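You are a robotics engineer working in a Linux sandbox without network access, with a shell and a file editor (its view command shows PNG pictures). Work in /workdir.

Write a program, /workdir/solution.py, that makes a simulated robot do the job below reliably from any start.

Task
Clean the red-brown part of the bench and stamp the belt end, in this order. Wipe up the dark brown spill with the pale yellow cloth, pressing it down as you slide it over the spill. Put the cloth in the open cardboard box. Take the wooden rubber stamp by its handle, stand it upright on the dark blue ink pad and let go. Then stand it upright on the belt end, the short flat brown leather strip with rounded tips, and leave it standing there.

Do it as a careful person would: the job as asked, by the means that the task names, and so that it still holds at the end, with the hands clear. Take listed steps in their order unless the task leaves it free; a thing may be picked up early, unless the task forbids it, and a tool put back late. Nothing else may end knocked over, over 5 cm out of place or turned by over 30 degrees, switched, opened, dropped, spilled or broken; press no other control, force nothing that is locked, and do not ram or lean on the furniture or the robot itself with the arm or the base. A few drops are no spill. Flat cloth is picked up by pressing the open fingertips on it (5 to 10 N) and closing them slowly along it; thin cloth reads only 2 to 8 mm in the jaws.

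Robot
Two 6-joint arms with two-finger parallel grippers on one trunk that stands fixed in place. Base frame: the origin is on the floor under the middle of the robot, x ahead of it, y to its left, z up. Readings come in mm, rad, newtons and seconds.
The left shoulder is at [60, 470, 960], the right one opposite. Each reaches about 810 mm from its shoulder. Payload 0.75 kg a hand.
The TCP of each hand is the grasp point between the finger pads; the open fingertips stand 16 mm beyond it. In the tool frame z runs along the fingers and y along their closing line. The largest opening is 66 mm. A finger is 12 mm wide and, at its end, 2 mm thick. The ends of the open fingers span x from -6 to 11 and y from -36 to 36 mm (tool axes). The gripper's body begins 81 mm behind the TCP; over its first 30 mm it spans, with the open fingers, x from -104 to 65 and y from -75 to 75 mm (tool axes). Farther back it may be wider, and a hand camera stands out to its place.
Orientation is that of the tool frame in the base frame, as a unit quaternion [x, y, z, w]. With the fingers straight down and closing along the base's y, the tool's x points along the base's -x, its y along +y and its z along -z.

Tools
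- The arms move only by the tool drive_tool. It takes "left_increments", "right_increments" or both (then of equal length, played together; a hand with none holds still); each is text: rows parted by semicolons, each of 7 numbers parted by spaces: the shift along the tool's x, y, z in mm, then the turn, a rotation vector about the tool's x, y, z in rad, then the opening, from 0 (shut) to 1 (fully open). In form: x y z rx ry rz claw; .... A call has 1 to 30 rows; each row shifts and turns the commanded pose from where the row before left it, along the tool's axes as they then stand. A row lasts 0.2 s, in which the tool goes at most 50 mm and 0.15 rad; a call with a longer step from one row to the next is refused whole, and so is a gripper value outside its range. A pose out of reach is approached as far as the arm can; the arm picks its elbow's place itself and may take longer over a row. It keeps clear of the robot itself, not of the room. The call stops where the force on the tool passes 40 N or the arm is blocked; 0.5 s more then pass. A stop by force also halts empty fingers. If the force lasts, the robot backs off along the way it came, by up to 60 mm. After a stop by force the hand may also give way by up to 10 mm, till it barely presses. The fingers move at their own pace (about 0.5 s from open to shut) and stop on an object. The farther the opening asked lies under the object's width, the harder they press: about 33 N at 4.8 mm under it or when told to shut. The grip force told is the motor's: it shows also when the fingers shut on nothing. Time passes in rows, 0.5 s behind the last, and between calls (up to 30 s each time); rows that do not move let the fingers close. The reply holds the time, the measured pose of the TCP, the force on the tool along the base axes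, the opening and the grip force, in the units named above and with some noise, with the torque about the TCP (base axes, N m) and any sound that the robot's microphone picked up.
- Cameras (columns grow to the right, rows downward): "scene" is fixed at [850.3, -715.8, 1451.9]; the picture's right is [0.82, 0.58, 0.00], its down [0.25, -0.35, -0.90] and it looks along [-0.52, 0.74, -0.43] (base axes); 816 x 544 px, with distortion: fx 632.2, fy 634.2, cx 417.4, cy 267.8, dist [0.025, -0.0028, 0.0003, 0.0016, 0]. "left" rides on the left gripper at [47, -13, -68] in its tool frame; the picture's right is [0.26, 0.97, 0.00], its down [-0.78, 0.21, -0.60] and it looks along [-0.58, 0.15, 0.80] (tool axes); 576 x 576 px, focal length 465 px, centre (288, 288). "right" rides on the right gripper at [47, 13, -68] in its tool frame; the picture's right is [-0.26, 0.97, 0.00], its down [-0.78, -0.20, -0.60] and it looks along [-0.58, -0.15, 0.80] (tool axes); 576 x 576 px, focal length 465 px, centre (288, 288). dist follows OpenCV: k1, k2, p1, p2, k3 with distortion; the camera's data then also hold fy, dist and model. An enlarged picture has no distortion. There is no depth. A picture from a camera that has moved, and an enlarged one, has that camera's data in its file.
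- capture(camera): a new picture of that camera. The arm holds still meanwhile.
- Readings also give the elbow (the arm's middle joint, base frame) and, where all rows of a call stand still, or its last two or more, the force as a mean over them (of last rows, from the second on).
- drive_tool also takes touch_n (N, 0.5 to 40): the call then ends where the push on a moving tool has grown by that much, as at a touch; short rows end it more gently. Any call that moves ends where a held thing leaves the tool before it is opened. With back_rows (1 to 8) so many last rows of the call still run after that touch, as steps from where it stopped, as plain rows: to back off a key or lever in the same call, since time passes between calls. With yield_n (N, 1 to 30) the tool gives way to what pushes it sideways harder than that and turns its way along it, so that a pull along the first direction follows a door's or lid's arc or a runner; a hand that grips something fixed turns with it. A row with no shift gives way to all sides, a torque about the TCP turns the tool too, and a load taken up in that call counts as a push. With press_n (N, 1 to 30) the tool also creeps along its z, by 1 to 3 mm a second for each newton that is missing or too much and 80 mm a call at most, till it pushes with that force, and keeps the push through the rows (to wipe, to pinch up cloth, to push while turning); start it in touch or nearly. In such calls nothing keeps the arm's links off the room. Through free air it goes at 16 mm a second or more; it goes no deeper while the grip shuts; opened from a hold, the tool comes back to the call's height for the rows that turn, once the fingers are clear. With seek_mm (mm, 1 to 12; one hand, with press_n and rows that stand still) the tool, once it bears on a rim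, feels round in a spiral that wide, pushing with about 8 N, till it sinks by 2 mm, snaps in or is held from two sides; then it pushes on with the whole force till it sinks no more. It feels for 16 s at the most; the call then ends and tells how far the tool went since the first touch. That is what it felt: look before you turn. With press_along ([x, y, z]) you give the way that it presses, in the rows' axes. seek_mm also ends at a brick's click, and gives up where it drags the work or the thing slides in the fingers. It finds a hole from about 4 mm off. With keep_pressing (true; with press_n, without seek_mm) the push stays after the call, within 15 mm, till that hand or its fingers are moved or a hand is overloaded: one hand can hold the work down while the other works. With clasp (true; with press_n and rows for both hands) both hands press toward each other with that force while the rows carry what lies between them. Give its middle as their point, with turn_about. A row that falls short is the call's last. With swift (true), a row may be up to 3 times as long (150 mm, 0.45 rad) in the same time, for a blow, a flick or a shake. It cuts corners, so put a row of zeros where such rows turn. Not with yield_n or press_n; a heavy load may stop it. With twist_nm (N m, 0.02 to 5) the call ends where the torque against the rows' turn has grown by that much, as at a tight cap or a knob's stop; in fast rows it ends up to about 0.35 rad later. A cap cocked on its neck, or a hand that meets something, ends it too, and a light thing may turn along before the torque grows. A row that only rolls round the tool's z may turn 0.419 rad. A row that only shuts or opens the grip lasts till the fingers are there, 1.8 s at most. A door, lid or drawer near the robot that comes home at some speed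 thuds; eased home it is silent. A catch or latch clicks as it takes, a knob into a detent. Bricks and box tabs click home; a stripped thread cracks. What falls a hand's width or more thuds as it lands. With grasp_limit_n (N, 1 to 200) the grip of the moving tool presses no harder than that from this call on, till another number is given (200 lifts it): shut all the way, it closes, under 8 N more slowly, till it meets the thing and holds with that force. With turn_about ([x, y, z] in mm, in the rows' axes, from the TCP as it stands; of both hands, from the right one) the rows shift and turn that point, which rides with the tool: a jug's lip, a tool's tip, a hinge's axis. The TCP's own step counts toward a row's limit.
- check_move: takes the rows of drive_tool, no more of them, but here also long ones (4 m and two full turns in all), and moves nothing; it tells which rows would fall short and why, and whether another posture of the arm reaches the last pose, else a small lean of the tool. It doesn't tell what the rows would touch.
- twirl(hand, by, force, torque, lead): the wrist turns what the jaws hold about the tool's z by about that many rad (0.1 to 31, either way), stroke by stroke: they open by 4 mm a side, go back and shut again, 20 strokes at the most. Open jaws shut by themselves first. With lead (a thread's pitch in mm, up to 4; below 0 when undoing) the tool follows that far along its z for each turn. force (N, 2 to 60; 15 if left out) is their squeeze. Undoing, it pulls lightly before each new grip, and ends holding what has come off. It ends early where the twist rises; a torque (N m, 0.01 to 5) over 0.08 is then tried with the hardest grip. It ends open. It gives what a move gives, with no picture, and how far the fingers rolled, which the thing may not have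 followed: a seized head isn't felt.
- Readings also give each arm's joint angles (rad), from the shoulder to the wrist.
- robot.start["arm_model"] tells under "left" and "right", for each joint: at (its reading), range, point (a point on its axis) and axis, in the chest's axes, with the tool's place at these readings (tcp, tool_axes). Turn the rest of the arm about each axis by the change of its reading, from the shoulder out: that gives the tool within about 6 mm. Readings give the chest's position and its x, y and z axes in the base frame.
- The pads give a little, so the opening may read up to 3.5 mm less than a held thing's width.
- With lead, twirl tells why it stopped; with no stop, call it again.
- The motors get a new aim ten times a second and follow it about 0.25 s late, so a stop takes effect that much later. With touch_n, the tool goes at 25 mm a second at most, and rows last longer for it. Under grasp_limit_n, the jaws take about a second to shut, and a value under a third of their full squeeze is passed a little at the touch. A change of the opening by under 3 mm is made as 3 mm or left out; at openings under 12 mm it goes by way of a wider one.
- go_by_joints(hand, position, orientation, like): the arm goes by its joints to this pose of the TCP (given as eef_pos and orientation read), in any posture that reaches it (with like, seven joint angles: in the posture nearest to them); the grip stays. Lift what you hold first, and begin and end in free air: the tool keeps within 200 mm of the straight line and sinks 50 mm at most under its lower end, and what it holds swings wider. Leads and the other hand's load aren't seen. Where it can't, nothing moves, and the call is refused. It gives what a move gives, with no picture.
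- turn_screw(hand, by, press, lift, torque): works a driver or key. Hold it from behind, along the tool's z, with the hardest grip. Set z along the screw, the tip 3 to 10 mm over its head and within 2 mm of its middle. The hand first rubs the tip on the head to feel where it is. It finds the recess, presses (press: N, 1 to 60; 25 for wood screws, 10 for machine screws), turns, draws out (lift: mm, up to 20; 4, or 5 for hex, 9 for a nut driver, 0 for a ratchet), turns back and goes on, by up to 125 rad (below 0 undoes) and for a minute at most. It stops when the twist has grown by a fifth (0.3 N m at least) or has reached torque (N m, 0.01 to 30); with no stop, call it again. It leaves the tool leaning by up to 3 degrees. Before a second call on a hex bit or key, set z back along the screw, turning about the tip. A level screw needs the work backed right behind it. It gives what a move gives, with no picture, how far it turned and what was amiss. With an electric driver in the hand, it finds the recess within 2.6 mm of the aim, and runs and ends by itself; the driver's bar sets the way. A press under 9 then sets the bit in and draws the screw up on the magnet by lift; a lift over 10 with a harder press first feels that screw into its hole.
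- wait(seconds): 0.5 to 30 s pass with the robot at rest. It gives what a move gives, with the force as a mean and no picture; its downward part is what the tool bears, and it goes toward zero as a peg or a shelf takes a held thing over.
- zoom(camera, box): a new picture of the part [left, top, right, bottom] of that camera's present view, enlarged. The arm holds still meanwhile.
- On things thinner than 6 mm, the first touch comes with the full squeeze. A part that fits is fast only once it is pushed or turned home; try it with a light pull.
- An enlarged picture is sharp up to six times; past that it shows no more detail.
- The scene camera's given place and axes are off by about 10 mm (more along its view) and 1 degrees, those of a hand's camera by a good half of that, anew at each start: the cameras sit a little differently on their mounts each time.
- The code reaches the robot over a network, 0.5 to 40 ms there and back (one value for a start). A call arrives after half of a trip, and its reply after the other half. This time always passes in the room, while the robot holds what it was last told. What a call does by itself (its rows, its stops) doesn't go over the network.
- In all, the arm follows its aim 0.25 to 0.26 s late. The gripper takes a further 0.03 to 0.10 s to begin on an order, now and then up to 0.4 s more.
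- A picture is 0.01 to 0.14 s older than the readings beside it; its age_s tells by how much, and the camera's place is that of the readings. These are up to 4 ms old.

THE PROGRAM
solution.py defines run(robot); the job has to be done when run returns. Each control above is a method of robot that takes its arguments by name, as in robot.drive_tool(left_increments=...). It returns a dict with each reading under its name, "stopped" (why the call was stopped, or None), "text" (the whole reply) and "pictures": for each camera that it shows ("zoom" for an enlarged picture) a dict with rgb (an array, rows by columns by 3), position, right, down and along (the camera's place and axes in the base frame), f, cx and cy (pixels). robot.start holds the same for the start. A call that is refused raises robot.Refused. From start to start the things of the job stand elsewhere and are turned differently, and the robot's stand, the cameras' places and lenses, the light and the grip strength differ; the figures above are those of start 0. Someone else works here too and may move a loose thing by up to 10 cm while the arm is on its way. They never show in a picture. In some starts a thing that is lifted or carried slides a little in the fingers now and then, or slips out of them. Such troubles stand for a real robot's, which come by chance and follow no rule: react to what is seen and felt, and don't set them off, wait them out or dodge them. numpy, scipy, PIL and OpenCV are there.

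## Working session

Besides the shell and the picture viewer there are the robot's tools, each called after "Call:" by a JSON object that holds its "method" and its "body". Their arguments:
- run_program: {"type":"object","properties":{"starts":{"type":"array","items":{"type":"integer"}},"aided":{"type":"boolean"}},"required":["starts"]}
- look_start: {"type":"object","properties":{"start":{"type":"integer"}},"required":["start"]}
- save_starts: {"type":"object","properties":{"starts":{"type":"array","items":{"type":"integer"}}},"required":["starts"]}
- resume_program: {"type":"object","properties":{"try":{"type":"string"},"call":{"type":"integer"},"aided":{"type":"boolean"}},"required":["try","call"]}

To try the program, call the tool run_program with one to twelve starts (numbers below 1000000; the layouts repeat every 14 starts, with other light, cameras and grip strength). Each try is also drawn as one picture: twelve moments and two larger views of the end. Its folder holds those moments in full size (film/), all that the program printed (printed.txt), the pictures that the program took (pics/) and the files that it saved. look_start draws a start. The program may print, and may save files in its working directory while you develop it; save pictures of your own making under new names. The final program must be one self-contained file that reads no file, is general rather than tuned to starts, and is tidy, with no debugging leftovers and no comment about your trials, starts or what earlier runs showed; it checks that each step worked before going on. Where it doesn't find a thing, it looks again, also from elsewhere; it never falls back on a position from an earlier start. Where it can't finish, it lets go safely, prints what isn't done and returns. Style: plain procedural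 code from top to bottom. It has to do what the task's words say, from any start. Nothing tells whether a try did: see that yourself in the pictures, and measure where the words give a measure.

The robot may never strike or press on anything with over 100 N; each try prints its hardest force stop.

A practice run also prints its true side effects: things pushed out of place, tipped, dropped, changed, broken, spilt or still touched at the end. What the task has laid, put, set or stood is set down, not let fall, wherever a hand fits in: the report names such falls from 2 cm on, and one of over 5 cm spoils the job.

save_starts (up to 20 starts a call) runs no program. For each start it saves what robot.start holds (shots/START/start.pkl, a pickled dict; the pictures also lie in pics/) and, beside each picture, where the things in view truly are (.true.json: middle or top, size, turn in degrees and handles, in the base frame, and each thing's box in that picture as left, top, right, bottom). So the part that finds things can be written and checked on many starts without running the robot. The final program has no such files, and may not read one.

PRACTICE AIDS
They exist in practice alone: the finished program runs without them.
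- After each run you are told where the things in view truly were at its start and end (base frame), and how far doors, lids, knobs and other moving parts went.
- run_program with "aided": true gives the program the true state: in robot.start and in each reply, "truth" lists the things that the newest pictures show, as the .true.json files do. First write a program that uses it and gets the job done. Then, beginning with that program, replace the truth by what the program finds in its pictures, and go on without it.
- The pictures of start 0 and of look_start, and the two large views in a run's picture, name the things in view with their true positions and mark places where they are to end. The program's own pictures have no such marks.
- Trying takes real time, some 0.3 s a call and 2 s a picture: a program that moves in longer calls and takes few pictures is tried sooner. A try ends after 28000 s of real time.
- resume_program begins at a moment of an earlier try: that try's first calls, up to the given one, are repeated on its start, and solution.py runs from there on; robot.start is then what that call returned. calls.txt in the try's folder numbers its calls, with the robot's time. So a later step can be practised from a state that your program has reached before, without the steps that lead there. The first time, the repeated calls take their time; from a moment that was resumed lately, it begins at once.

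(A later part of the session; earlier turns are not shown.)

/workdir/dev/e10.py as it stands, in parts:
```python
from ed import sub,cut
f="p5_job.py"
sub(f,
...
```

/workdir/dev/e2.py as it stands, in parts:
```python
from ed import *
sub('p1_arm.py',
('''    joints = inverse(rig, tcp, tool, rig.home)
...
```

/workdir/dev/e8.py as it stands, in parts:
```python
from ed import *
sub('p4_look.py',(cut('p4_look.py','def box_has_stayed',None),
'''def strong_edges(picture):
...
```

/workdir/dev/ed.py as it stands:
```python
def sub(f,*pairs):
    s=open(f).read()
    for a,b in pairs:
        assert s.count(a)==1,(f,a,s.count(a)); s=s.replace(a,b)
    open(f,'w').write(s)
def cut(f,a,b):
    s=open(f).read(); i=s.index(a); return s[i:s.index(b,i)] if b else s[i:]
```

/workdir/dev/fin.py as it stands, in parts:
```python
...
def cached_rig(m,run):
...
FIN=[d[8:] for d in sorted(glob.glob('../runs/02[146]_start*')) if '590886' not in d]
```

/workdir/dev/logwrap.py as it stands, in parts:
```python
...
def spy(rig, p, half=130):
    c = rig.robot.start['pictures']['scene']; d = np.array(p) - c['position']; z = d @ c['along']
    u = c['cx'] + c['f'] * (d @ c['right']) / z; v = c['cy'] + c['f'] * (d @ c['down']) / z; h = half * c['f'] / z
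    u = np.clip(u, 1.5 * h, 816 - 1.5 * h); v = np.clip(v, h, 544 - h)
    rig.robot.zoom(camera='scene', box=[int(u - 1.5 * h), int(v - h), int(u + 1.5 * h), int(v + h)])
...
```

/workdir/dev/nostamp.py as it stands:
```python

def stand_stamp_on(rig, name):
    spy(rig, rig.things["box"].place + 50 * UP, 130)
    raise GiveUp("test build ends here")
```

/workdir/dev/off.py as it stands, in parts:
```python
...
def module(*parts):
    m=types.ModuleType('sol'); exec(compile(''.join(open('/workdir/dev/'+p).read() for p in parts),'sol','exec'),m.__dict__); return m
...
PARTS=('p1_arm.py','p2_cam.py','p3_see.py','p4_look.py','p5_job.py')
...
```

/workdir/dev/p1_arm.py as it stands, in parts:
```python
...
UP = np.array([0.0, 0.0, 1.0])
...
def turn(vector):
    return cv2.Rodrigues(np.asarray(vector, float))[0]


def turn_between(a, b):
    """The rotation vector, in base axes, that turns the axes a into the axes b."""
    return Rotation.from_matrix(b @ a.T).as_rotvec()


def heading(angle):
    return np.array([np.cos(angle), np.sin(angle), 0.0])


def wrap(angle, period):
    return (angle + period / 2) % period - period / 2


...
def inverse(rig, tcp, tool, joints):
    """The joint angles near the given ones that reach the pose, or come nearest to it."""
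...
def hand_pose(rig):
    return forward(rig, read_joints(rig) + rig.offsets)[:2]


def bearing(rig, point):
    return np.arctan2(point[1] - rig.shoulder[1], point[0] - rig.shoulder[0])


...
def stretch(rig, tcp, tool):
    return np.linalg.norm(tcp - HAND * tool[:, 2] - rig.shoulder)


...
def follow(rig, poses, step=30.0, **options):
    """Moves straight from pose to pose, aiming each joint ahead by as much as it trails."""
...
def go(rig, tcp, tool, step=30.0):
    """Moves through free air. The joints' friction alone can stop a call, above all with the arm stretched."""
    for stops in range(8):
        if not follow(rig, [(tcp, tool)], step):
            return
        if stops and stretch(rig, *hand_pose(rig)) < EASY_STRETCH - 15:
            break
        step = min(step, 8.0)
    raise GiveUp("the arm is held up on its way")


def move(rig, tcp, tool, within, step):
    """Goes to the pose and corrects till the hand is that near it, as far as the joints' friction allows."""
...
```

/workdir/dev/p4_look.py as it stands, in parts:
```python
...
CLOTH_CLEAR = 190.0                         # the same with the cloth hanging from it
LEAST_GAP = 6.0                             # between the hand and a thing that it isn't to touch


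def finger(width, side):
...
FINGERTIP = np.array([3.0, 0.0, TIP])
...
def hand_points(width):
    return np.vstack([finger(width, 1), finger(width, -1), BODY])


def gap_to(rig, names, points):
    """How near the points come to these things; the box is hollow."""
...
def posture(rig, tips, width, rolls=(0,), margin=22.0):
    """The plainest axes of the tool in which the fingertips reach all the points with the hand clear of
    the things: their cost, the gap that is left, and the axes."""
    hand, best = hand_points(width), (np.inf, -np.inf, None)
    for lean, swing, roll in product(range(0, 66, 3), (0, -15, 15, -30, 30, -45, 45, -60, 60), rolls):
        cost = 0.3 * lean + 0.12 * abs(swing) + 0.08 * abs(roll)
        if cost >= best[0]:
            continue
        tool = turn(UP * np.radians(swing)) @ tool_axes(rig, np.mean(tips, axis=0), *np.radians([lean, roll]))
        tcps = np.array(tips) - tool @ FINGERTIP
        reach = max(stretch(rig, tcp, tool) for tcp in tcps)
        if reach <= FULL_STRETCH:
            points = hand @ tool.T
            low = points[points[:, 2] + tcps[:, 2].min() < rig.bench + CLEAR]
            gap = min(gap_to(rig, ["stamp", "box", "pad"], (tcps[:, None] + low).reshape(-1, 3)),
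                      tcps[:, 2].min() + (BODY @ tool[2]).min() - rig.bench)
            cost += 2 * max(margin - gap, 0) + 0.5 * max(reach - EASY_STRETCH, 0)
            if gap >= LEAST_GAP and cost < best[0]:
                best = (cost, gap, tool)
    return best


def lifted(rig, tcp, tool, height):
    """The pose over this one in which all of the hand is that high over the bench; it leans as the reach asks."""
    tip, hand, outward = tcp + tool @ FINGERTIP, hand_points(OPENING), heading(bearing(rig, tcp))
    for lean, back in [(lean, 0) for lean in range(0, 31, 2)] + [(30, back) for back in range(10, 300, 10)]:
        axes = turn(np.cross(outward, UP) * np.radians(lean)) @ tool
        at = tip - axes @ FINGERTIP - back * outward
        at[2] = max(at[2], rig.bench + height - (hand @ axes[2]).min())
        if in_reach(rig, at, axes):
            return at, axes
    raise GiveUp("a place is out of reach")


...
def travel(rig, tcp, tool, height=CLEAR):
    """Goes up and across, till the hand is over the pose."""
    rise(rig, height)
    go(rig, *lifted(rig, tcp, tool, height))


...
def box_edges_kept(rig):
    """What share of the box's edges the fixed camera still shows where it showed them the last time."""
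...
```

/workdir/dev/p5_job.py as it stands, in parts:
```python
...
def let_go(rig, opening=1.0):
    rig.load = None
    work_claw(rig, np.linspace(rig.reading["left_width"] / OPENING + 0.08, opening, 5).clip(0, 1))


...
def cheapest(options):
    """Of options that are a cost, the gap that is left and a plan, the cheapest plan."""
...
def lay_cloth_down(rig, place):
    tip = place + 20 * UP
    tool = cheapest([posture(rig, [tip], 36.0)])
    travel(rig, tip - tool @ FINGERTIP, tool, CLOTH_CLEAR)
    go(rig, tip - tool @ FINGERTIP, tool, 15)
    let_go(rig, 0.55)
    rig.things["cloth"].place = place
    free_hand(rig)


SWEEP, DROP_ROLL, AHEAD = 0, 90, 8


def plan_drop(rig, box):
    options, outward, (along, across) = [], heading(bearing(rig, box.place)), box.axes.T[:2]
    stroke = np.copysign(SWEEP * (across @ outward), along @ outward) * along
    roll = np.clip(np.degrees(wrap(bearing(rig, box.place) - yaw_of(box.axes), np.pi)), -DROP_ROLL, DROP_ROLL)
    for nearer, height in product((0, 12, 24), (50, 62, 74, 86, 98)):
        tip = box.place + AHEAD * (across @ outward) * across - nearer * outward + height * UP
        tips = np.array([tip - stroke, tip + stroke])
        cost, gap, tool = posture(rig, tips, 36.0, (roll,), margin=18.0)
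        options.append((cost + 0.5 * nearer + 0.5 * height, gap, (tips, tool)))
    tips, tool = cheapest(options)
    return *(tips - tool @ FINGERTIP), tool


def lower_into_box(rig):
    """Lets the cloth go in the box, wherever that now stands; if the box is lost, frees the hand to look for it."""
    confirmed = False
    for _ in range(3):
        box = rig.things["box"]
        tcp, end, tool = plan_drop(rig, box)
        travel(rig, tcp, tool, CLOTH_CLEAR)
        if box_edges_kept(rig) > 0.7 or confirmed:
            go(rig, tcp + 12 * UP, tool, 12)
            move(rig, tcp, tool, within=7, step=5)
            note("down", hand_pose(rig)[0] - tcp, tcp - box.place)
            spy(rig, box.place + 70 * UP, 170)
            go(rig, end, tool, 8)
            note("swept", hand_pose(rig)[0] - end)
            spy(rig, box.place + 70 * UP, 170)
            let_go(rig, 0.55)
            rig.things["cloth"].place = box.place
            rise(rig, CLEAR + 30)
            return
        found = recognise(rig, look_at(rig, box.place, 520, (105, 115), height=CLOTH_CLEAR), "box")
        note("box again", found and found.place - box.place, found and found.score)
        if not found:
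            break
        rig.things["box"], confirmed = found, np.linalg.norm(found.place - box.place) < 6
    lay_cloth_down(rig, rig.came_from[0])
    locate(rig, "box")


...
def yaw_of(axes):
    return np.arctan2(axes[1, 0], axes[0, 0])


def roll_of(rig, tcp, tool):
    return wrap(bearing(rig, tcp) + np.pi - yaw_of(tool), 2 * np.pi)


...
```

View /workdir/dev/a.jpg

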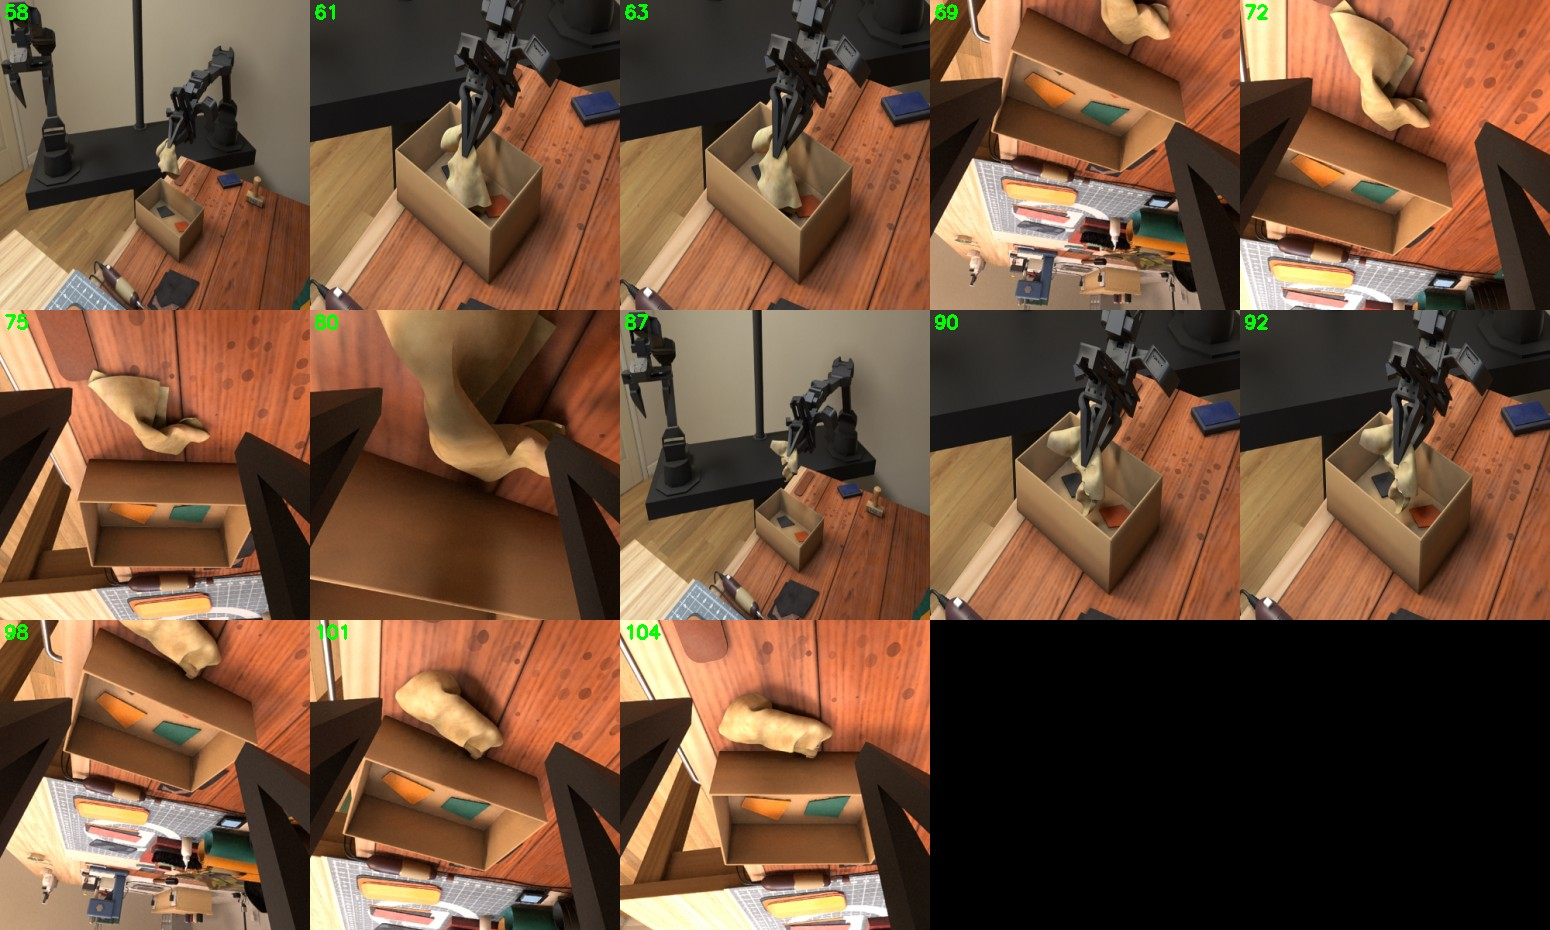

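```bash
cd /workdir/dev; cat > e11.py <<'EOF'
from ed import sub,cut
f="p5_job.py"
sub(f,
 (cut(f,'SWEEP, DROP_ROLL','def lower_into_box'),'''def plan_drop(rig, box):
    """The TCP's way into the box, as deep as the hand allows, and the tool's axes. The cloth stands out toward
    the robot and away from it, so where the box is narrow that way it goes in on a slant."""
    options, outward = [], heading(bearing(rig, box.place))
    across = (box.axes[:, 1] @ outward) * box.axes[:, 1]
    for nearer, height in product((0, 12, 24), (50, 62, 74, 86, 98)):
        last = box.place + 15 * across - nearer * outward + height * UP
        tips = np.linspace(last - 42 * across + 34 * UP, last, 3)
        cost, gap, tool = posture(rig, tips, 36.0, margin=18.0)
        options.append((cost + 0.7 * nearer + 0.5 * height, gap, (tips, tool)))
    tips, tool = cheapest(options)
    return tips - tool @ FINGERTIP, tool


'''),
 (cut(f,"        tcp, end, tool = plan_drop","            let_go(rig, 0.55)\n            rig.things[\"cloth\"].place = box"),'''        tcps, tool = plan_drop(rig, box)
        travel(rig, tcps[0], tool, CLOTH_CLEAR)
        if box_edges_kept(rig) > 0.7 or confirmed:
            go(rig, tcps[0], tool, 12)
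            spy(rig, box.place + 70 * UP, 170)
            go(rig, tcps[1], tool, 8)
            move(rig, tcps[2], tool, within=7, step=5)
            note("down", hand_pose(rig)[0] - tcps[2], tcps[2] - box.place)
            spy(rig, box.place + 70 * UP, 170)
'''))
sub("p4_look.py",
 ('''    for lean, back in [(lean, 0) for lean in range(0, 31, 2)] + [(30, back) for back in range(10, 300, 10)]:
''','''    most = np.clip(MOST_LEAN - np.degrees(np.arctan2(tool[:, 2] @ outward, -tool[2, 2])), 0, 30)
    for lean, back in [(lean, 0) for lean in np.arange(0, most, 2)] + [(most, back) for back in range(0, 300, 10)]:
'''),
 ('''LEAST_GAP = 6.0                             # between the hand and a thing that it isn't to touch
''','''LEAST_GAP = 6.0                             # between the hand and a thing that it isn't to touch
MOST_LEAN = 66                              # in degrees; with more, the wrist comes straight and may flip over
'''),
 ("product(range(0, 66, 3), (0, -15","product(range(0, MOST_LEAN, 3), (0, -15"))
sub("p1_arm.py",
 ("        if not follow(rig, [(tcp, tool)], step):\n","        if not follow(rig, [(tcp, tool)], step) and np.linalg.norm(tcp - hand_pose(rig)[0]) < 50:\n"))
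EOF
python e11.py
cat > t43.py <<'EOF'
from fin import *
m=module(*PARTS); last={}
def note(tag,*v):
    if tag=='plan': last['gap']=v[1]
m.note=note
seen=set()
for run in FIN:
    st=int(run.split('start')[1])%14
    if st in seen or not os.path.exists(f'cache/{run}.pkl'): continue
    seen.add(st); rig,view,P=cached_rig(m,run); box=rig.things['box']; o=m.heading(m.bearing(rig,box.place))
    T,tool=m.plan_drop(rig,box); tips=T+tool@m.FINGERTIP-box.place
    out=['(%+.0f,%.0f st%.0f)'%(t@o,t[2],m.stretch(rig,x,tool)) for t,x in zip(tips,T)]
    for nm,(at,ax) in [('in',m.lifted(rig,T[0],tool,m.CLOTH_CLEAR)),('out',m.lifted(rig,T[2],tool,m.CLEAR+30))]:
        t=at+ax@m.FINGERTIP-box.place; j=m.inverse(rig,at,ax,rig.home)
        src=T[0] if nm=='in' else T[2]
        g=min(m.gap_to(rig,['box'],src+s*(at-src)+m.hand_points(36.)@(m.turn(s*m.turn_between(tool,ax))@tool).T) for s in np.linspace(0,1,12))
        out.append('%s (%+.0f,%.0f) lean%.0f j4 %.2f gap%.0f'%(nm,t@o,t[2],np.degrees(np.arccos(-ax[2,2])),j[4],g))
    print(st,'rel %.0f'%np.degrees(m.wrap(m.bearing(rig,box.place)-m.yaw_of(box.axes),np.pi)),'lean%.0f gap%.0f'%(np.degrees(np.arccos(-tool[2,2])),last['gap']),' '.join(out))
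EOF
python t43.py
```

```text
2 rel 54 lean27 gap19 (-18,84 st560) (-4,67 st567) (+10,50 st575) in (-18,193) lean37 j4 1.12 gap30 out (+10,148) lean37 j4 1.04 gap19
7 rel 63 lean33 gap22 (-21,96 st553) (-5,79 st562) (+12,62 st573) in (-21,194) lean39 j4 1.08 gap38 out (+12,149) lean43 j4 0.88 gap22
4 rel -79 lean42 gap20 (-26,108 st549) (-6,91 st563) (+14,74 st577) in (-26,194) lean46 j4 0.92 gap47 out (+14,149) lean52 j4 0.69 gap20
11 rel -79 lean45 gap17 (-38,96 st554) (-18,79 st568) (+2,62 st582) in (-38,195) lean51 j4 0.87 gap32 out (+2,155) lean57 j4 0.66 gap17
8 rel 2 lean42 gap21 (-0,108 st581) (-0,91 st575) (+0,74 st570) in (-0,194) lean54 j4 0.74 gap54 out (+0,149) lean50 j4 0.73 gap21
9 rel 79 lean42 gap21 (-26,108 st545) (-6,91 st558) (+14,74 st573) in (-26,194) lean46 j4 0.90 gap47 out (+14,149) lean50 j4 0.74 gap21
5 rel -1 lean51 gap17 (-24,108 st577) (-24,91 st572) (-24,74 st567) in (-24,212) lean65 j4 0.51 gap43 out (-24,154) lean57 j4 0.60 gap17
10 rel -89 lean36 gap18 (-27,96 st550) (-6,79 st564) (+15,62 st579) in (-27,194) lean42 j4 1.02 gap41 out (+15,149) lean46 j4 0.85 gap18
3 rel -82 lean42 gap17 (-39,96 st544) (-18,79 st558) (+3,62 st573) in (-39,194) lean46 j4 0.92 gap31 out (+3,149) lean52 j4 0.68 gap17
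6 rel 0 lean51 gap18 (-0,120 st571) (-0,103 st566) (+0,86 st561) in (-0,206) lean61 j4 0.60 gap51 out (+0,151) lean55 j4 0.62 gap18
1 rel -85 lean27 gap19 (-27,84 st544) (-6,67 st557) (+15,50 st572) in (-27,193) lean33 j4 1.21 gap33 out (+15,148) lean37 j4 1.03 gap19
0 rel -53 lean45 gap16 (-17,108 st563) (-4,91 st571) (+10,74 st579) in (-17,194) lean53 j4 0.75 gap45 out (+10,151) lean55 j4 0.63 gap16
13 rel -6 lean51 gap17 (-0,120 st577) (-0,103 st573) (+0,86 st568) in (-0,209) lean63 j4 0.56 gap51 out (+0,154) lean57 j4 0.59 gap17
12 rel 81 lean60 gap18 (-38,120 st560) (-18,103 st576) (+3,86 st592) in (-48,214) lean66 j4 0.47 gap49 out (-27,169) lean66 j4 0.40 gap18
```

```bash
cd /workdir/dev; sed -i 's/cost + 0.7 \* nearer/cost + 0.5 * nearer/' p5_job.py; python t43.py | cut -c1-100; ./build.sh p1_arm.py p2_cam.py p3_see.py p4_look.py p5_job.py nostamp.py logwrap.py
```

```text
2 rel 54 lean27 gap19 (-18,84 st560) (-4,67 st567) (+10,50 st575) in (-18,193) lean37 j4 1.12 gap30 
7 rel 63 lean33 gap22 (-21,96 st553) (-5,79 st562) (+12,62 st573) in (-21,194) lean39 j4 1.08 gap38 
4 rel -79 lean39 gap18 (-38,96 st545) (-18,79 st558) (+2,62 st573) in (-38,194) lean43 j4 0.99 gap31
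11 rel -79 lean45 gap17 (-38,96 st554) (-18,79 st568) (+2,62 st582) in (-38,195) lean51 j4 0.87 gap3
8 rel 2 lean42 gap21 (-0,108 st581) (-0,91 st575) (+0,74 st570) in (-0,194) lean54 j4 0.74 gap54 out
9 rel 79 lean39 gap21 (-38,96 st540) (-18,79 st554) (+2,62 st568) in (-38,194) lean43 j4 0.97 gap31 
5 rel -1 lean51 gap17 (-24,108 st577) (-24,91 st572) (-24,74 st567) in (-24,212) lean65 j4 0.51 gap4
10 rel -89 lean33 gap17 (-39,84 st546) (-18,67 st560) (+3,50 st575) in (-39,193) lean39 j4 1.08 gap2
3 rel -82 lean42 gap17 (-39,96 st544) (-18,79 st558) (+3,62 st573) in (-39,194) lean46 j4 0.92 gap31
6 rel 0 lean42 gap17 (-24,96 st571) (-24,79 st566) (-24,62 st561) in (-24,194) lean54 j4 0.73 gap45 
1 rel -85 lean27 gap19 (-27,84 st544) (-6,67 st557) (+15,50 st572) in (-27,193) lean33 j4 1.21 gap33
0 rel -53 lean45 gap16 (-17,108 st563) (-4,91 st571) (+10,74 st579) in (-17,194) lean53 j4 0.75 gap4
13 rel -6 lean42 gap17 (-24,96 st577) (-24,79 st572) (-24,62 st568) in (-24,194) lean54 j4 0.75 gap4
12 rel 81 lean63 gap19 (-50,120 st541) (-30,103 st556) (-9,86 st573) in (-50,209) lean63 j4 0.56 gap
1459 ../solution.py
```

Call:
{"method": "run_program", "body": {"starts": [439590,194798,542080,565545,748715,813751,740051,132065,110652,691366,66862,31675]}}

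```text
start 439590: the program ran to its end; ended at 128 s after 70 calls; force stops 0; side effects: none; picture: runs/035_start439590/film.png
truly, at the start (base frame, mm): polishing cloth middle [701.0, 259.0, 886.0], its own corners [[600.0, 256.0, 886.0], [702.0, 163.0, 886.0], [798.0, 261.0, 888.0], [697.0, 354.0, 886.0]], 100% lying open; offcut box middle [515.0, -28.0, 920.0], turned 33.0 degrees; rubber stamp middle [549.0, 356.0, 924.0], turned -73.0 degrees; ink pad middle [432.0, 125.0, 892.0], turned -35.0 degrees; belt end blank middle [325.0, 113.0, 887.0], turned -45.0 degrees
truly, at the end (base frame, mm): polishing cloth middle [517.0, -26.0, 907.0], its own corners [[444.0, -7.0, 891.0], [519.0, -30.0, 893.0], [560.0, -66.0, 893.0], [499.0, -3.0, 891.0]], 38% lying open; offcut box middle [515.0, -28.0, 920.0], turned 33.0 degrees; rubber stamp middle [549.0, 356.0, 924.0], turned -73.0 degrees; ink pad middle [432.0, 125.0, 892.0], turned -35.0 degrees; belt end blank middle [325.0, 113.0, 887.0], turned -45.0 degrees
truly, parts that move: sanding drum turns from 0 (shut) to 360 (open) degrees: 0 at the start, 0 to 0 on the way, 0 at the end; rotary tool switch slides from 0 (shut) to 7 (open) mm: 0 at the start, 0 to 0 on the way, 0 at the end
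solution.py:1425: RuntimeWarning: invalid value encountered in arccos
  return 'lean %.0f yaw %.0f' % (np.degrees(np.arccos(-v[2, 2])), np.degrees(np.arctan2(-v[1, 0], -v[0, 0])))
Stopped: test build ends here. Not done: stand the stamp on the ink pad; stand the stamp on the belt end.

start 194798: the program ran to its end; ended at 128 s after 71 calls; force stops 0; side effects: none; picture: runs/035_start194798/film.png
truly, at the start (base frame, mm): polishing cloth middle [701.0, 259.0, 886.0], its own corners [[600.0, 256.0, 886.0], [702.0, 163.0, 886.0], [798.0, 261.0, 888.0], [697.0, 354.0, 886.0]], 100% lying open; offcut box middle [489.0, -6.0, 920.0], turned -103.0 degrees; rubber stamp middle [503.0, 394.0, 924.0], turned -25.0 degrees; ink pad middle [373.0, 225.0, 892.0], turned -72.0 degrees; belt end blank middle [325.0, 113.0, 887.0], turned -45.0 degrees
truly, at the end (base frame, mm): polishing cloth middle [495.0, -2.0, 906.0], its own corners [[434.0, 51.0, 897.0], [489.0, -25.0, 891.0], [547.0, 3.0, 893.0], [464.0, 14.0, 892.0]], 33% lying open; offcut box middle [489.0, -6.0, 920.0], turned -103.0 degrees; rubber stamp middle [503.0, 394.0, 924.0], turned -25.0 degrees; ink pad middle [373.0, 225.0, 892.0], turned -72.0 degrees; belt end blank middle [325.0, 113.0, 887.0], turned -45.0 degrees; small leather offcut middle [468.0, 43.0, 890.0], turned -104.0 degrees
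truly, parts that move: sanding drum turns from 0 (shut) to 360 (open) degrees: 0 at the start, 0 to 0 on the way, 0 at the end; rotary tool switch slides from 0 (shut) to 7 (open) mm: 0 at the start, 0 to 0 on the way, 0 at the end
solution.py:1425: RuntimeWarning: invalid value encountered in arccos
  return 'lean %.0f yaw %.0f' % (np.degrees(np.arccos(-v[2, 2])), np.degrees(np.arctan2(-v[1, 0], -v[0, 0])))
Stopped: test build ends here. Not done: stand the stamp on the ink pad; stand the stamp on the belt end.

start 542080: the program ran to its end; ended at 138 s after 70 calls; force stops 0; side effects: none; picture: runs/035_start542080/film.png
truly, at the start (base frame, mm): polishing cloth middle [736.0, 224.0, 886.0], its own corners [[636.0, 221.0, 886.0], [737.0, 128.0, 886.0], [833.0, 226.0, 888.0], [732.0, 319.0, 886.0]], 100% lying open; offcut box middle [536.0, -48.0, 920.0], turned 6.0 degrees; rubber stamp middle [542.0, 310.0, 924.0], turned 172.0 degrees; ink pad middle [452.0, 128.0, 892.0], turned 24.0 degrees; belt end blank middle [361.0, 78.0, 887.0], turned -45.0 degrees
truly, at the end (base frame, mm): polishing cloth middle [542.0, -61.0, 904.0], its own corners [[497.0, -9.0, 892.0], [551.0, -81.0, 890.0], [579.0, -33.0, 899.0], [526.0, -42.0, 890.0]], 31% lying open; offcut box middle [536.0, -48.0, 920.0], turned 6.0 degrees; rubber stamp middle [542.0, 310.0, 924.0], turned 172.0 degrees; ink pad middle [452.0, 128.0, 892.0], turned 24.0 degrees; belt end blank middle [361.0, 78.0, 887.0], turned -45.0 degrees
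truly, parts that move: sanding drum turns from 0 (shut) to 360 (open) degrees: 0 at the start, 0 to 0 on the way, 0 at the end; rotary tool switch slides from 0 (shut) to 7 (open) mm: 0 at the start, 0 to 0 on the way, 0 at the end
solution.py:1425: RuntimeWarning: invalid value encountered in arccos
  return 'lean %.0f yaw %.0f' % (np.degrees(np.arccos(-v[2, 2])), np.degrees(np.arctan2(-v[1, 0], -v[0, 0])))
Stopped: test build ends here. Not done: stand the stamp on the ink pad; stand the stamp on the belt end.

start 565545: the program ran to its end; ended at 126 s after 70 calls; force stops 0; side effects: none; picture: runs/035_start565545/film.png
truly, at the start (base frame, mm): polishing cloth middle [701.0, 259.0, 886.0], its own corners [[600.0, 256.0, 886.0], [702.0, 163.0, 886.0], [798.0, 261.0, 888.0], [697.0, 354.0, 886.0]], 100% lying open; offcut box middle [466.0, -12.0, 920.0], turned 35.0 degrees; rubber stamp middle [576.0, 348.0, 924.0], turned 41.0 degrees; ink pad middle [392.0, 206.0, 892.0], turned -70.0 degrees; belt end blank middle [325.0, 113.0, 887.0], turned -45.0 degrees; small leather offcut middle [486.0, 40.0, 890.0], turned 31.0 degrees
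truly, at the end (base frame, mm): polishing cloth middle [468.0, -19.0, 914.0], its own corners [[414.0, 44.0, 961.0], [456.0, -13.0, 890.0], [530.0, -19.0, 895.0], [472.0, -17.0, 900.0]], 38% lying open; offcut box middle [466.0, -12.0, 920.0], turned 35.0 degrees; rubber stamp middle [576.0, 348.0, 924.0], turned 41.0 degrees; ink pad middle [392.0, 206.0, 892.0], turned -70.0 degrees; belt end blank middle [325.0, 113.0, 887.0], turned -45.0 degrees; small leather offcut middle [486.0, 40.0, 890.0], turned 31.0 degrees
truly, parts that move: sanding drum turns from 0 (shut) to 360 (open) degrees: 0 at the start, 0 to 0 on the way, 0 at the end; rotary tool switch slides from 0 (shut) to 7 (open) mm: 0 at the start, 0 to 0 on the way, 0 at the end
solution.py:1425: RuntimeWarning: invalid value encountered in arccos
  return 'lean %.0f yaw %.0f' % (np.degrees(np.arccos(-v[2, 2])), np.degrees(np.arctan2(-v[1, 0], -v[0, 0])))
Stopped: test build ends here. Not done: stand the stamp on the ink pad; stand the stamp on the belt end.

start 748715: the program ran to its end; ended at 132 s after 71 calls; force stops 0; side effects: none; picture: runs/035_start748715/film.png
truly, at the start (base frame, mm): polishing cloth middle [701.0, 259.0, 886.0], its own corners [[600.0, 256.0, 886.0], [702.0, 163.0, 886.0], [798.0, 261.0, 888.0], [697.0, 354.0, 886.0]], 100% lying open; offcut box middle [523.0, -23.0, 920.0], turned -125.0 degrees; rubber stamp middle [506.0, 342.0, 924.0], turned -166.0 degrees; ink pad middle [409.0, 283.0, 892.0], turned 142.0 degrees; belt end blank middle [325.0, 113.0, 887.0], turned -45.0 degrees; small leather offcut middle [523.0, 31.0, 890.0], turned -127.0 degrees
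truly, at the end (base frame, mm): polishing cloth middle [527.0, -16.0, 909.0], its own corners [[469.0, 16.0, 921.0], [529.0, -32.0, 901.0], [591.0, -42.0, 910.0], [518.0, 0.0, 892.0]], 29% lying open; offcut box middle [523.0, -23.0, 920.0], turned -125.0 degrees; rubber stamp middle [506.0, 342.0, 924.0], turned -166.0 degrees; ink pad middle [409.0, 283.0, 892.0], turned 142.0 degrees; belt end blank middle [325.0, 113.0, 887.0], turned -45.0 degrees
truly, parts that move: sanding drum turns from 0 (shut) to 360 (open) degrees: 0 at the start, 0 to 0 on the way, 0 at the end; rotary tool switch slides from 0 (shut) to 7 (open) mm: 0 at the start, 0 to 0 on the way, 0 at the end
solution.py:1425: RuntimeWarning: invalid value encountered in arccos
  return 'lean %.0f yaw %.0f' % (np.degrees(np.arccos(-v[2, 2])), np.degrees(np.arctan2(-v[1, 0], -v[0, 0])))
Stopped: test build ends here. Not done: stand the stamp on the ink pad; stand the stamp on the belt end.

start 813751: the program ran to its end; ended at 129 s after 71 calls; force stops 0; side effects: none; picture: runs/035_start813751/film.png
truly, at the start (base frame, mm): polishing cloth middle [701.0, 259.0, 886.0], its own corners [[600.0, 256.0, 886.0], [702.0, 163.0, 886.0], [798.0, 261.0, 888.0], [697.0, 354.0, 886.0]], 100% lying open; offcut box middle [466.0, -12.0, 920.0], turned 35.0 degrees; rubber stamp middle [576.0, 348.0, 924.0], turned 41.0 degrees; ink pad middle [392.0, 206.0, 892.0], turned -70.0 degrees; belt end blank middle [325.0, 113.0, 887.0], turned -45.0 degrees
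truly, at the end (base frame, mm): polishing cloth middle [471.0, -20.0, 904.0], its own corners [[479.0, 29.0, 892.0], [461.0, -14.0, 894.0], [491.0, -75.0, 890.0], [454.0, -5.0, 890.0]], 26% lying open; offcut box middle [466.0, -12.0, 920.0], turned 35.0 degrees; rubber stamp middle [576.0, 348.0, 924.0], turned 41.0 degrees; ink pad middle [392.0, 206.0, 892.0], turned -70.0 degrees; belt end blank middle [325.0, 113.0, 887.0], turned -45.0 degrees; small leather offcut middle [486.0, 40.0, 890.0], turned 31.0 degrees
truly, parts that move: sanding drum turns from 0 (shut) to 360 (open) degrees: 0 at the start, 0 to 0 on the way, 0 at the end; rotary tool switch slides from 0 (shut) to 7 (open) mm: 0 at the start, 0 to 0 on the way, 0 at the end
solution.py:1425: RuntimeWarning: invalid value encountered in arccos
  return 'lean %.0f yaw %.0f' % (np.degrees(np.arccos(-v[2, 2])), np.degrees(np.arctan2(-v[1, 0], -v[0, 0])))
Stopped: test build ends here. Not done: stand the stamp on the ink pad; stand the stamp on the belt end.

start 740051: the program ran to its end; ended at 136 s after 71 calls; force stops 0; side effects: none; picture: runs/035_start740051/film.png
truly, at the start (base frame, mm): polishing cloth middle [701.0, 259.0, 886.0], its own corners [[600.0, 256.0, 886.0], [702.0, 163.0, 886.0], [798.0, 261.0, 888.0], [697.0, 354.0, 886.0]], 100% lying open; offcut box middle [555.0, -33.0, 920.0], turned -146.0 degrees; rubber stamp middle [538.0, 332.0, 924.0], turned 43.0 degrees; ink pad middle [422.0, 286.0, 892.0], turned 89.0 degrees; belt end blank middle [325.0, 113.0, 887.0], turned -45.0 degrees
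truly, at the end (base frame, mm): polishing cloth middle [554.0, -20.0, 903.0], its own corners [[558.0, 48.0, 914.0], [544.0, -39.0, 896.0], [579.0, -32.0, 894.0], [540.0, 14.0, 890.0]], 29% lying open; offcut box middle [555.0, -33.0, 920.0], turned -146.0 degrees; rubber stamp middle [538.0, 332.0, 924.0], turned 43.0 degrees; ink pad middle [422.0, 286.0, 892.0], turned 89.0 degrees; belt end blank middle [325.0, 113.0, 887.0], turned -45.0 degrees
truly, parts that move: sanding drum turns from 0 (shut) to 360 (open) degrees: 0 at the start, 0 to 0 on the way, 0 at the end; rotary tool switch slides from 0 (shut) to 7 (open) mm: 0 at the start, 0 to 0 on the way, 0 at the end
solution.py:1425: RuntimeWarning: invalid value encountered in arccos
  return 'lean %.0f yaw %.0f' % (np.degrees(np.arccos(-v[2, 2])), np.degrees(np.arctan2(-v[1, 0], -v[0, 0])))
Stopped: test build ends here. Not done: stand the stamp on the ink pad; stand the stamp on the belt end.

start 132065: the program ran to its end; ended at 140 s after 74 calls; force stops 0; side effects: none; picture: runs/035_start132065/film.png
truly, at the start (base frame, mm): polishing cloth middle [701.0, 259.0, 886.0], its own corners [[600.0, 256.0, 886.0], [702.0, 163.0, 886.0], [798.0, 261.0, 888.0], [697.0, 354.0, 886.0]], 100% lying open; offcut box middle [549.0, -21.0, 920.0], turned 38.0 degrees; rubber stamp middle [576.0, 297.0, 924.0], turned 156.0 degrees; ink pad middle [445.0, 124.0, 892.0], turned -56.0 degrees; belt end blank middle [325.0, 113.0, 887.0], turned -45.0 degrees
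truly, at the end (base frame, mm): polishing cloth middle [541.0, -26.0, 905.0], its own corners [[490.0, 8.0, 890.0], [530.0, -27.0, 890.0], [576.0, -42.0, 890.0], [529.0, 20.0, 890.0]], 28% lying open; offcut box middle [549.0, -21.0, 920.0], turned 37.0 degrees; rubber stamp middle [576.0, 297.0, 924.0], turned 156.0 degrees; ink pad middle [445.0, 124.0, 892.0], turned -56.0 degrees; belt end blank middle [325.0, 113.0, 887.0], turned -45.0 degrees
truly, parts that move: sanding drum turns from 0 (shut) to 360 (open) degrees: 0 at the start, 0 to 0 on the way, 0 at the end; rotary tool switch slides from 0 (shut) to 7 (open) mm: 0 at the start, 0 to 0 on the way, 0 at the end
solution.py:1425: RuntimeWarning: invalid value encountered in arccos
  return 'lean %.0f yaw %.0f' % (np.degrees(np.arccos(-v[2, 2])), np.degrees(np.arctan2(-v[1, 0], -v[0, 0])))
Stopped: test build ends here. Not done: stand the stamp on the ink pad; stand the stamp on the belt end.

start 110652: the program ran to its end; ended at 125 s after 70 calls; force stops 0; side effects: none; picture: runs/035_start110652/film.png
truly, at the start (base frame, mm): polishing cloth middle [701.0, 259.0, 886.0], its own corners [[600.0, 256.0, 886.0], [702.0, 163.0, 886.0], [798.0, 261.0, 888.0], [697.0, 354.0, 886.0]], 100% lying open; offcut box middle [484.0, -34.0, 920.0], turned 40.0 degrees; rubber stamp middle [605.0, 343.0, 924.0], turned -66.0 degrees; ink pad middle [417.0, 266.0, 892.0], turned 86.0 degrees; belt end blank middle [325.0, 113.0, 887.0], turned -45.0 degrees
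truly, at the end (base frame, mm): polishing cloth middle [464.0, -32.0, 905.0], its own corners [[451.0, 25.0, 917.0], [480.0, -44.0, 898.0], [490.0, -62.0, 896.0], [420.0, -23.0, 892.0]], 26% lying open; offcut box middle [484.0, -34.0, 920.0], turned 40.0 degrees; rubber stamp middle [605.0, 343.0, 924.0], turned -66.0 degrees; ink pad middle [417.0, 266.0, 892.0], turned 86.0 degrees; belt end blank middle [325.0, 113.0, 887.0], turned -45.0 degrees
truly, parts that move: rotary tool switch slides from 0 (shut) to 7 (open) mm: 0 at the start, 0 to 0 on the way, 0 at the end
solution.py:1425: RuntimeWarning: invalid value encountered in arccos
  return 'lean %.0f yaw %.0f' % (np.degrees(np.arccos(-v[2, 2])), np.degrees(np.arctan2(-v[1, 0], -v[0, 0])))
Stopped: test build ends here. Not done: stand the stamp on the ink pad; stand the stamp on the belt end.

start 691366: the program ran to its end; ended at 128 s after 70 calls; force stops 0; side effects: none; picture: runs/035_start691366/film.png
truly, at the start (base frame, mm): polishing cloth middle [701.0, 259.0, 886.0], its own corners [[600.0, 256.0, 886.0], [702.0, 163.0, 886.0], [798.0, 261.0, 888.0], [697.0, 354.0, 886.0]], 100% lying open; offcut box middle [515.0, -28.0, 920.0], turned 33.0 degrees; rubber stamp middle [549.0, 356.0, 924.0], turned -73.0 degrees; ink pad middle [432.0, 125.0, 892.0], turned -35.0 degrees; belt end blank middle [325.0, 113.0, 887.0], turned -45.0 degrees
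truly, at the end (base frame, mm): polishing cloth middle [510.0, -28.0, 907.0], its own corners [[442.0, 4.0, 925.0], [523.0, -31.0, 892.0], [548.0, -78.0, 893.0], [493.0, 5.0, 890.0]], 28% lying open; offcut box middle [515.0, -28.0, 920.0], turned 33.0 degrees; rubber stamp middle [549.0, 356.0, 924.0], turned -73.0 degrees; ink pad middle [432.0, 125.0, 892.0], turned -35.0 degrees; belt end blank middle [325.0, 113.0, 887.0], turned -45.0 degrees
truly, parts that move: sanding drum turns from 0 (shut) to 360 (open) degrees: 0 at the start, 0 to 0 on the way, 0 at the end; rotary tool switch slides from 0 (shut) to 7 (open) mm: 0 at the start, 0 to 0 on the way, 0 at the end
solution.py:1425: RuntimeWarning: invalid value encountered in arccos
  return 'lean %.0f yaw %.0f' % (np.degrees(np.arccos(-v[2, 2])), np.degrees(np.arctan2(-v[1, 0], -v[0, 0])))
Stopped: test build ends here. Not done: stand the stamp on the ink pad; stand the stamp on the belt end.

start 66862: the program ran to its end; ended at 130 s after 70 calls; force stops 0; side effects: none; picture: runs/035_start66862/film.png
truly, at the start (base frame, mm): polishing cloth middle [736.0, 224.0, 886.0], its own corners [[636.0, 221.0, 886.0], [737.0, 128.0, 886.0], [833.0, 226.0, 888.0], [732.0, 319.0, 886.0]], 100% lying open; offcut box middle [605.0, -55.0, 920.0], turned 55.0 degrees; rubber stamp middle [547.0, 354.0, 924.0], turned -154.0 degrees; ink pad middle [441.0, 130.0, 892.0], turned -35.0 degrees; belt end blank middle [361.0, 78.0, 887.0], turned -45.0 degrees
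truly, at the end (base frame, mm): polishing cloth middle [606.0, -44.0, 908.0], its own corners [[564.0, 1.0, 897.0], [614.0, -97.0, 900.0], [608.0, -29.0, 893.0], [583.0, -31.0, 890.0]], 27% lying open; offcut box middle [605.0, -55.0, 920.0], turned 55.0 degrees; rubber stamp middle [547.0, 354.0, 924.0], turned -154.0 degrees; ink pad middle [441.0, 130.0, 892.0], turned -35.0 degrees; belt end blank middle [361.0, 78.0, 887.0], turned -45.0 degrees
truly, parts that move: sanding drum turns from 0 (shut) to 360 (open) degrees: 0 at the start, 0 to 0 on the way, 0 at the end; rotary tool switch slides from 0 (shut) to 7 (open) mm: 0 at the start, 0 to 0 on the way, 0 at the end
solution.py:1425: RuntimeWarning: invalid value encountered in arccos
  return 'lean %.0f yaw %.0f' % (np.degrees(np.arccos(-v[2, 2])), np.degrees(np.arctan2(-v[1, 0], -v[0, 0])))
Stopped: test build ends here. Not done: stand the stamp on the ink pad; stand the stamp on the belt end.

start 31675: the program ran to its end; ended at 134 s after 71 calls; force stops 0; side effects: none; picture: runs/035_start31675/film.png
truly, at the start (base frame, mm): polishing cloth middle [701.0, 259.0, 886.0], its own corners [[600.0, 256.0, 886.0], [702.0, 163.0, 886.0], [798.0, 261.0, 888.0], [697.0, 354.0, 886.0]], 100% lying open; offcut box middle [510.0, -6.0, 920.0], turned -109.0 degrees; rubber stamp middle [564.0, 316.0, 924.0], turned -73.0 degrees; ink pad middle [394.0, 258.0, 892.0], turned -69.0 degrees; belt end blank middle [325.0, 113.0, 887.0], turned -45.0 degrees; small leather offcut middle [465.0, -39.0, 890.0], turned -108.0 degrees
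truly, at the end (base frame, mm): polishing cloth middle [528.0, -1.0, 908.0], its own corners [[517.0, 46.0, 890.0], [485.0, -17.0, 892.0], [510.0, -55.0, 893.0], [517.0, -7.0, 890.0]], 31% lying open; offcut box middle [510.0, -6.0, 920.0], turned -109.0 degrees; rubber stamp middle [564.0, 316.0, 924.0], turned -73.0 degrees; ink pad middle [394.0, 258.0, 892.0], turned -69.0 degrees; belt end blank middle [325.0, 113.0, 887.0], turned -45.0 degrees; small leather offcut middle [495.0, 45.0, 890.0], turned -111.0 degrees
truly, parts that move: sanding drum turns from 0 (shut) to 360 (open) degrees: 0 at the start, 0 to 0 on the way, 0 at the end; rotary tool switch slides from 0 (shut) to 7 (open) mm: 0 at the start, 0 to 0 on the way, 0 at the end
solution.py:1425: RuntimeWarning: invalid value encountered in arccos
  return 'lean %.0f yaw %.0f' % (np.degrees(np.arccos(-v[2, 2])), np.degrees(np.arctan2(-v[1, 0], -v[0, 0])))
Stopped: test build ends here. Not done: stand the stamp on the ink pad; stand the stamp on the belt end.
```

```bash
cd /workdir/dev; cat > e12.py <<'EOF'
from ed import sub,cut
f="p5_job.py"
sub(f,
 (cut(f,'def plan_drop','def lower_into_box'),'''def deepest_at(rig, spot, leeway):
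    """The pose in which the fingers are as deep in the box as the hand allows, at the spot or so much nearer."""
    options, outward = [], heading(bearing(rig, spot))
    for nearer, height in product((0, leeway / 2, leeway), range(50, 99, 8)):
        tip = spot - nearer * outward + height * UP
        cost, gap, tool = posture(rig, [tip], 36.0, margin=18.0)
        options.append((cost + 0.5 * nearer + 0.5 * height, gap, (tip, tool)))
    tip, tool = cheapest(options)
    return tip - tool @ FINGERTIP, tool


def way_into_box(rig, box):
    """The cloth stands out toward the robot and away from it. So where the box is narrow that way, the hand goes
    down short of the middle and on past it, which draws both ends in, and then back."""
    narrow = box.axes[:, 1] @ heading(bearing(rig, box.place))
    return [deepest_at(rig, box.place + far * narrow * box.axes[:, 1], 24 - 16 * abs(narrow)) for far in (-18, 36, 12)]


'''),
 (cut(f,"        tcps, tool = plan_drop","            let_go(rig, 0.55)\n            rig.things[\"cloth\"].place = box"),'''        way = way_into_box(rig, box)
        travel(rig, *way[0], CLOTH_CLEAR)
        if box_edges_kept(rig) > 0.7 or confirmed:
            go(rig, way[0][0] + 12 * UP, way[0][1], 12)
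            for tcp, tool in way:
                move(rig, tcp, tool, within=7, step=5)
                note("down", hand_pose(rig)[0] - tcp, tcp - box.place)
                spy(rig, box.place + 70 * UP, 170)
'''))
EOF
python e12.py
cat > t43.py <<'EOF'
from fin import *
m=module(*PARTS); G=[]
def note(tag,*v):
    if tag=='plan': G.append(v[1])
m.note=note
seen=set()
for run in FIN:
    st=int(run.split('start')[1])%14
    if st in seen or not os.path.exists(f'cache/{run}.pkl'): continue
    seen.add(st); rig,view,P=cached_rig(m,run); box=rig.things['box']; o=m.heading(m.bearing(rig,box.place)); t0=time.time()
    W=m.way_into_box(rig,box); out=['%.1fs'%(time.time()-t0)]
    for at,ax in W:
        t=at+ax@m.FINGERTIP-box.place; out.append('(%+.0f,%.0f st%.0f L%.0f y%.0f)'%(t@o,t[2],m.stretch(rig,at,ax),np.degrees(np.arccos(-ax[2,2])),np.degrees(m.roll_of(rig,at,ax))))
    path=[m.lifted(rig,*W[0],m.CLOTH_CLEAR),*W,m.lifted(rig,*W[-1],m.CLEAR+30)]
    out+=['%.0f'%min(m.gap_to(rig,['box'],a+s*(b-a)+m.hand_points(36.)@(m.turn(s*m.turn_between(A,B))@A).T) for s in np.linspace(0,1,12)) for (a,A),(b,B) in zip(path,path[1:])]
    print(st,'rel %.0f'%np.degrees(m.wrap(m.bearing(rig,box.place)-m.yaw_of(box.axes),np.pi)),' '.join(out))
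EOF
python t43.py
```

```text
2 rel 54 0.3s (-12,58 st568 L24 y-0) (+24,50 st577 L30 y-0) (+8,50 st573 L27 y0) 18 18 17 19
7 rel 63 0.3s (-14,58 st572 L27 y-15) (+28,50 st580 L36 y15) (+9,58 st569 L33 y-0) 19 11 11 18
4 rel -79 0.6s (-17,66 st565 L36 y0) (+35,74 st575 L51 y-15) (+3,58 st578 L39 y15) 18 10 6 18
11 rel -79 0.6s (-17,74 st570 L42 y0) (+35,98 st572 L60 y0) (+3,66 st575 L48 y15) 21 15 8 17
8 rel 2 0.4s (-0,66 st578 L39 y0) (+0,66 st579 L39 y0) (+0,66 st578 L39 y0) 18 18 18 18
9 rel 79 0.5s (-17,66 st572 L33 y0) (+35,82 st574 L48 y0) (+3,58 st568 L39 y-0) 20 19 13 17
5 rel -1 0.6s (-24,74 st577 L48 y0) (-24,74 st577 L48 y0) (-24,74 st577 L48 y0) 20 20 20 20
10 rel -89 0.4s (-18,58 st568 L30 y0) (+36,66 st579 L42 y0) (+8,58 st571 L36 y0) 20 14 12 19
3 rel -82 0.6s (-18,66 st576 L36 y0) (+35,82 st581 L51 y0) (+4,66 st575 L42 y-0) 19 14 12 19
6 rel 0 0.5s (-24,58 st571 L39 y-0) (-24,58 st571 L39 y-0) (-24,58 st571 L39 y0) 17 17 17 17
1 rel -85 0.2s (-18,50 st574 L18 y-0) (+36,50 st569 L33 y0) (+12,50 st569 L27 y-0) 22 16 16 19
0 rel -53 0.6s (-12,74 st569 L42 y-0) (+23,74 st573 L51 y0) (+8,82 st569 L48 y0) 20 12 16 18
13 rel -6 0.6s (-0,82 st576 L48 y0) (-22,66 st571 L42 y-0) (+0,82 st576 L48 y-0) 18 15 15 18Traceback (most recent call last):
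  File "/workdir/dev/t43.py", line 11, in <module>
    W=m.way_into_box(rig,box); out=['%.1fs'%(time.time()-t0)]
  File "sol", line 1096, in way_into_box
  File "sol", line 1088, in deepest_at
  File "sol", line 930, in cheapest
sol.GiveUp: there is no room for the hand, or the place is out of reach
```

```bash
cd /workdir/dev; cat > e13.py <<'EOF'
from ed import sub,cut
f="p5_job.py"
sub(f,
 (cut(f,'def deepest_at','def lower_into_box'),'''def plan_drop(rig, box):
    """The TCP at both ends of a stroke along the box, as deep in it as the hand allows, and the tool's axes.
    The cloth stands out toward the robot and away from it; the stroke draws these ends off the rims."""
    options, outward, (along, across) = [], heading(bearing(rig, box.place)), box.axes.T[:2]
    stroke = np.copysign(35 * (across @ outward), along @ outward) * along
    for nearer, height in product((0, 12, 24), (50, 62, 74, 86, 98)):
        middle = box.place + 8 * (across @ outward) * across - nearer * outward + height * UP
        tips = np.array([middle - stroke, middle + stroke])
        cost, gap, tool = posture(rig, tips, 36.0, margin=18.0)
        options.append((cost + 0.5 * nearer + 0.5 * height, gap, (*(tips - tool @ FINGERTIP), tool) if gap > 0 else None))
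    return cheapest(options)


'''.replace('''        options.append((cost + 0.5 * nearer + 0.5 * height, gap, (*(tips - tool @ FINGERTIP), tool) if gap > 0 else None))
    return cheapest(options)
''','''        options.append((cost + 0.5 * nearer + 0.5 * height, gap, (tips, tool)))
    tips, tool = cheapest(options)
    return tips - tool @ FINGERTIP, tool
''')),
 (cut(f,"        way = way_into_box","            let_go(rig, 0.55)\n            rig.things[\"cloth\"].place = box"),'''        (start, end), tool = plan_drop(rig, box)
        travel(rig, start, tool, CLOTH_CLEAR)
        if box_edges_kept(rig) > 0.7 or confirmed:
            go(rig, start + 12 * UP, tool, 12)
            move(rig, start, tool, within=7, step=5)
            go(rig, end, tool, 8)
            note("down", hand_pose(rig)[0] - end, end - box.place)
            spy(rig, box.place + 70 * UP, 170)
'''))
EOF
python e13.py
cat > rimtest.py <<'EOF'

_plan_drop, _DROPS = plan_drop, []
def plan_drop(rig, box):
    _DROPS.append(1)
    if len(_DROPS) > 1:
        return _plan_drop(rig, box)
    key = int(round(sum(rig.robot.start['left_eef_pos']) * 10 + sum(rig.robot.start['right_eef_pos']) * 70))
    outward, across = heading(bearing(rig, box.place)), box.axes[:, 1]
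    far = (38, 48, -34)[key % 3]; print('first drop at', far)
    options = []
    for height in (50, 62, 74, 86, 98):
        tip = box.place + far * np.sign(across @ outward) * across + height * UP
        cost, gap, tool = posture(rig, [tip], 36.0, margin=18.0)
        options.append((cost + 0.5 * height, gap, (tip, tool)))
    try:
        tip, tool = cheapest(options)
    except GiveUp:
        return _plan_drop(rig, box)
    return np.array([tip, tip]) - tool @ FINGERTIP, tool
EOF
./build.sh p1_arm.py p2_cam.py p3_see.py p4_look.py p5_job.py nostamp.py rimtest.py logwrap.py
```

```text
1477 ../solution.py
```

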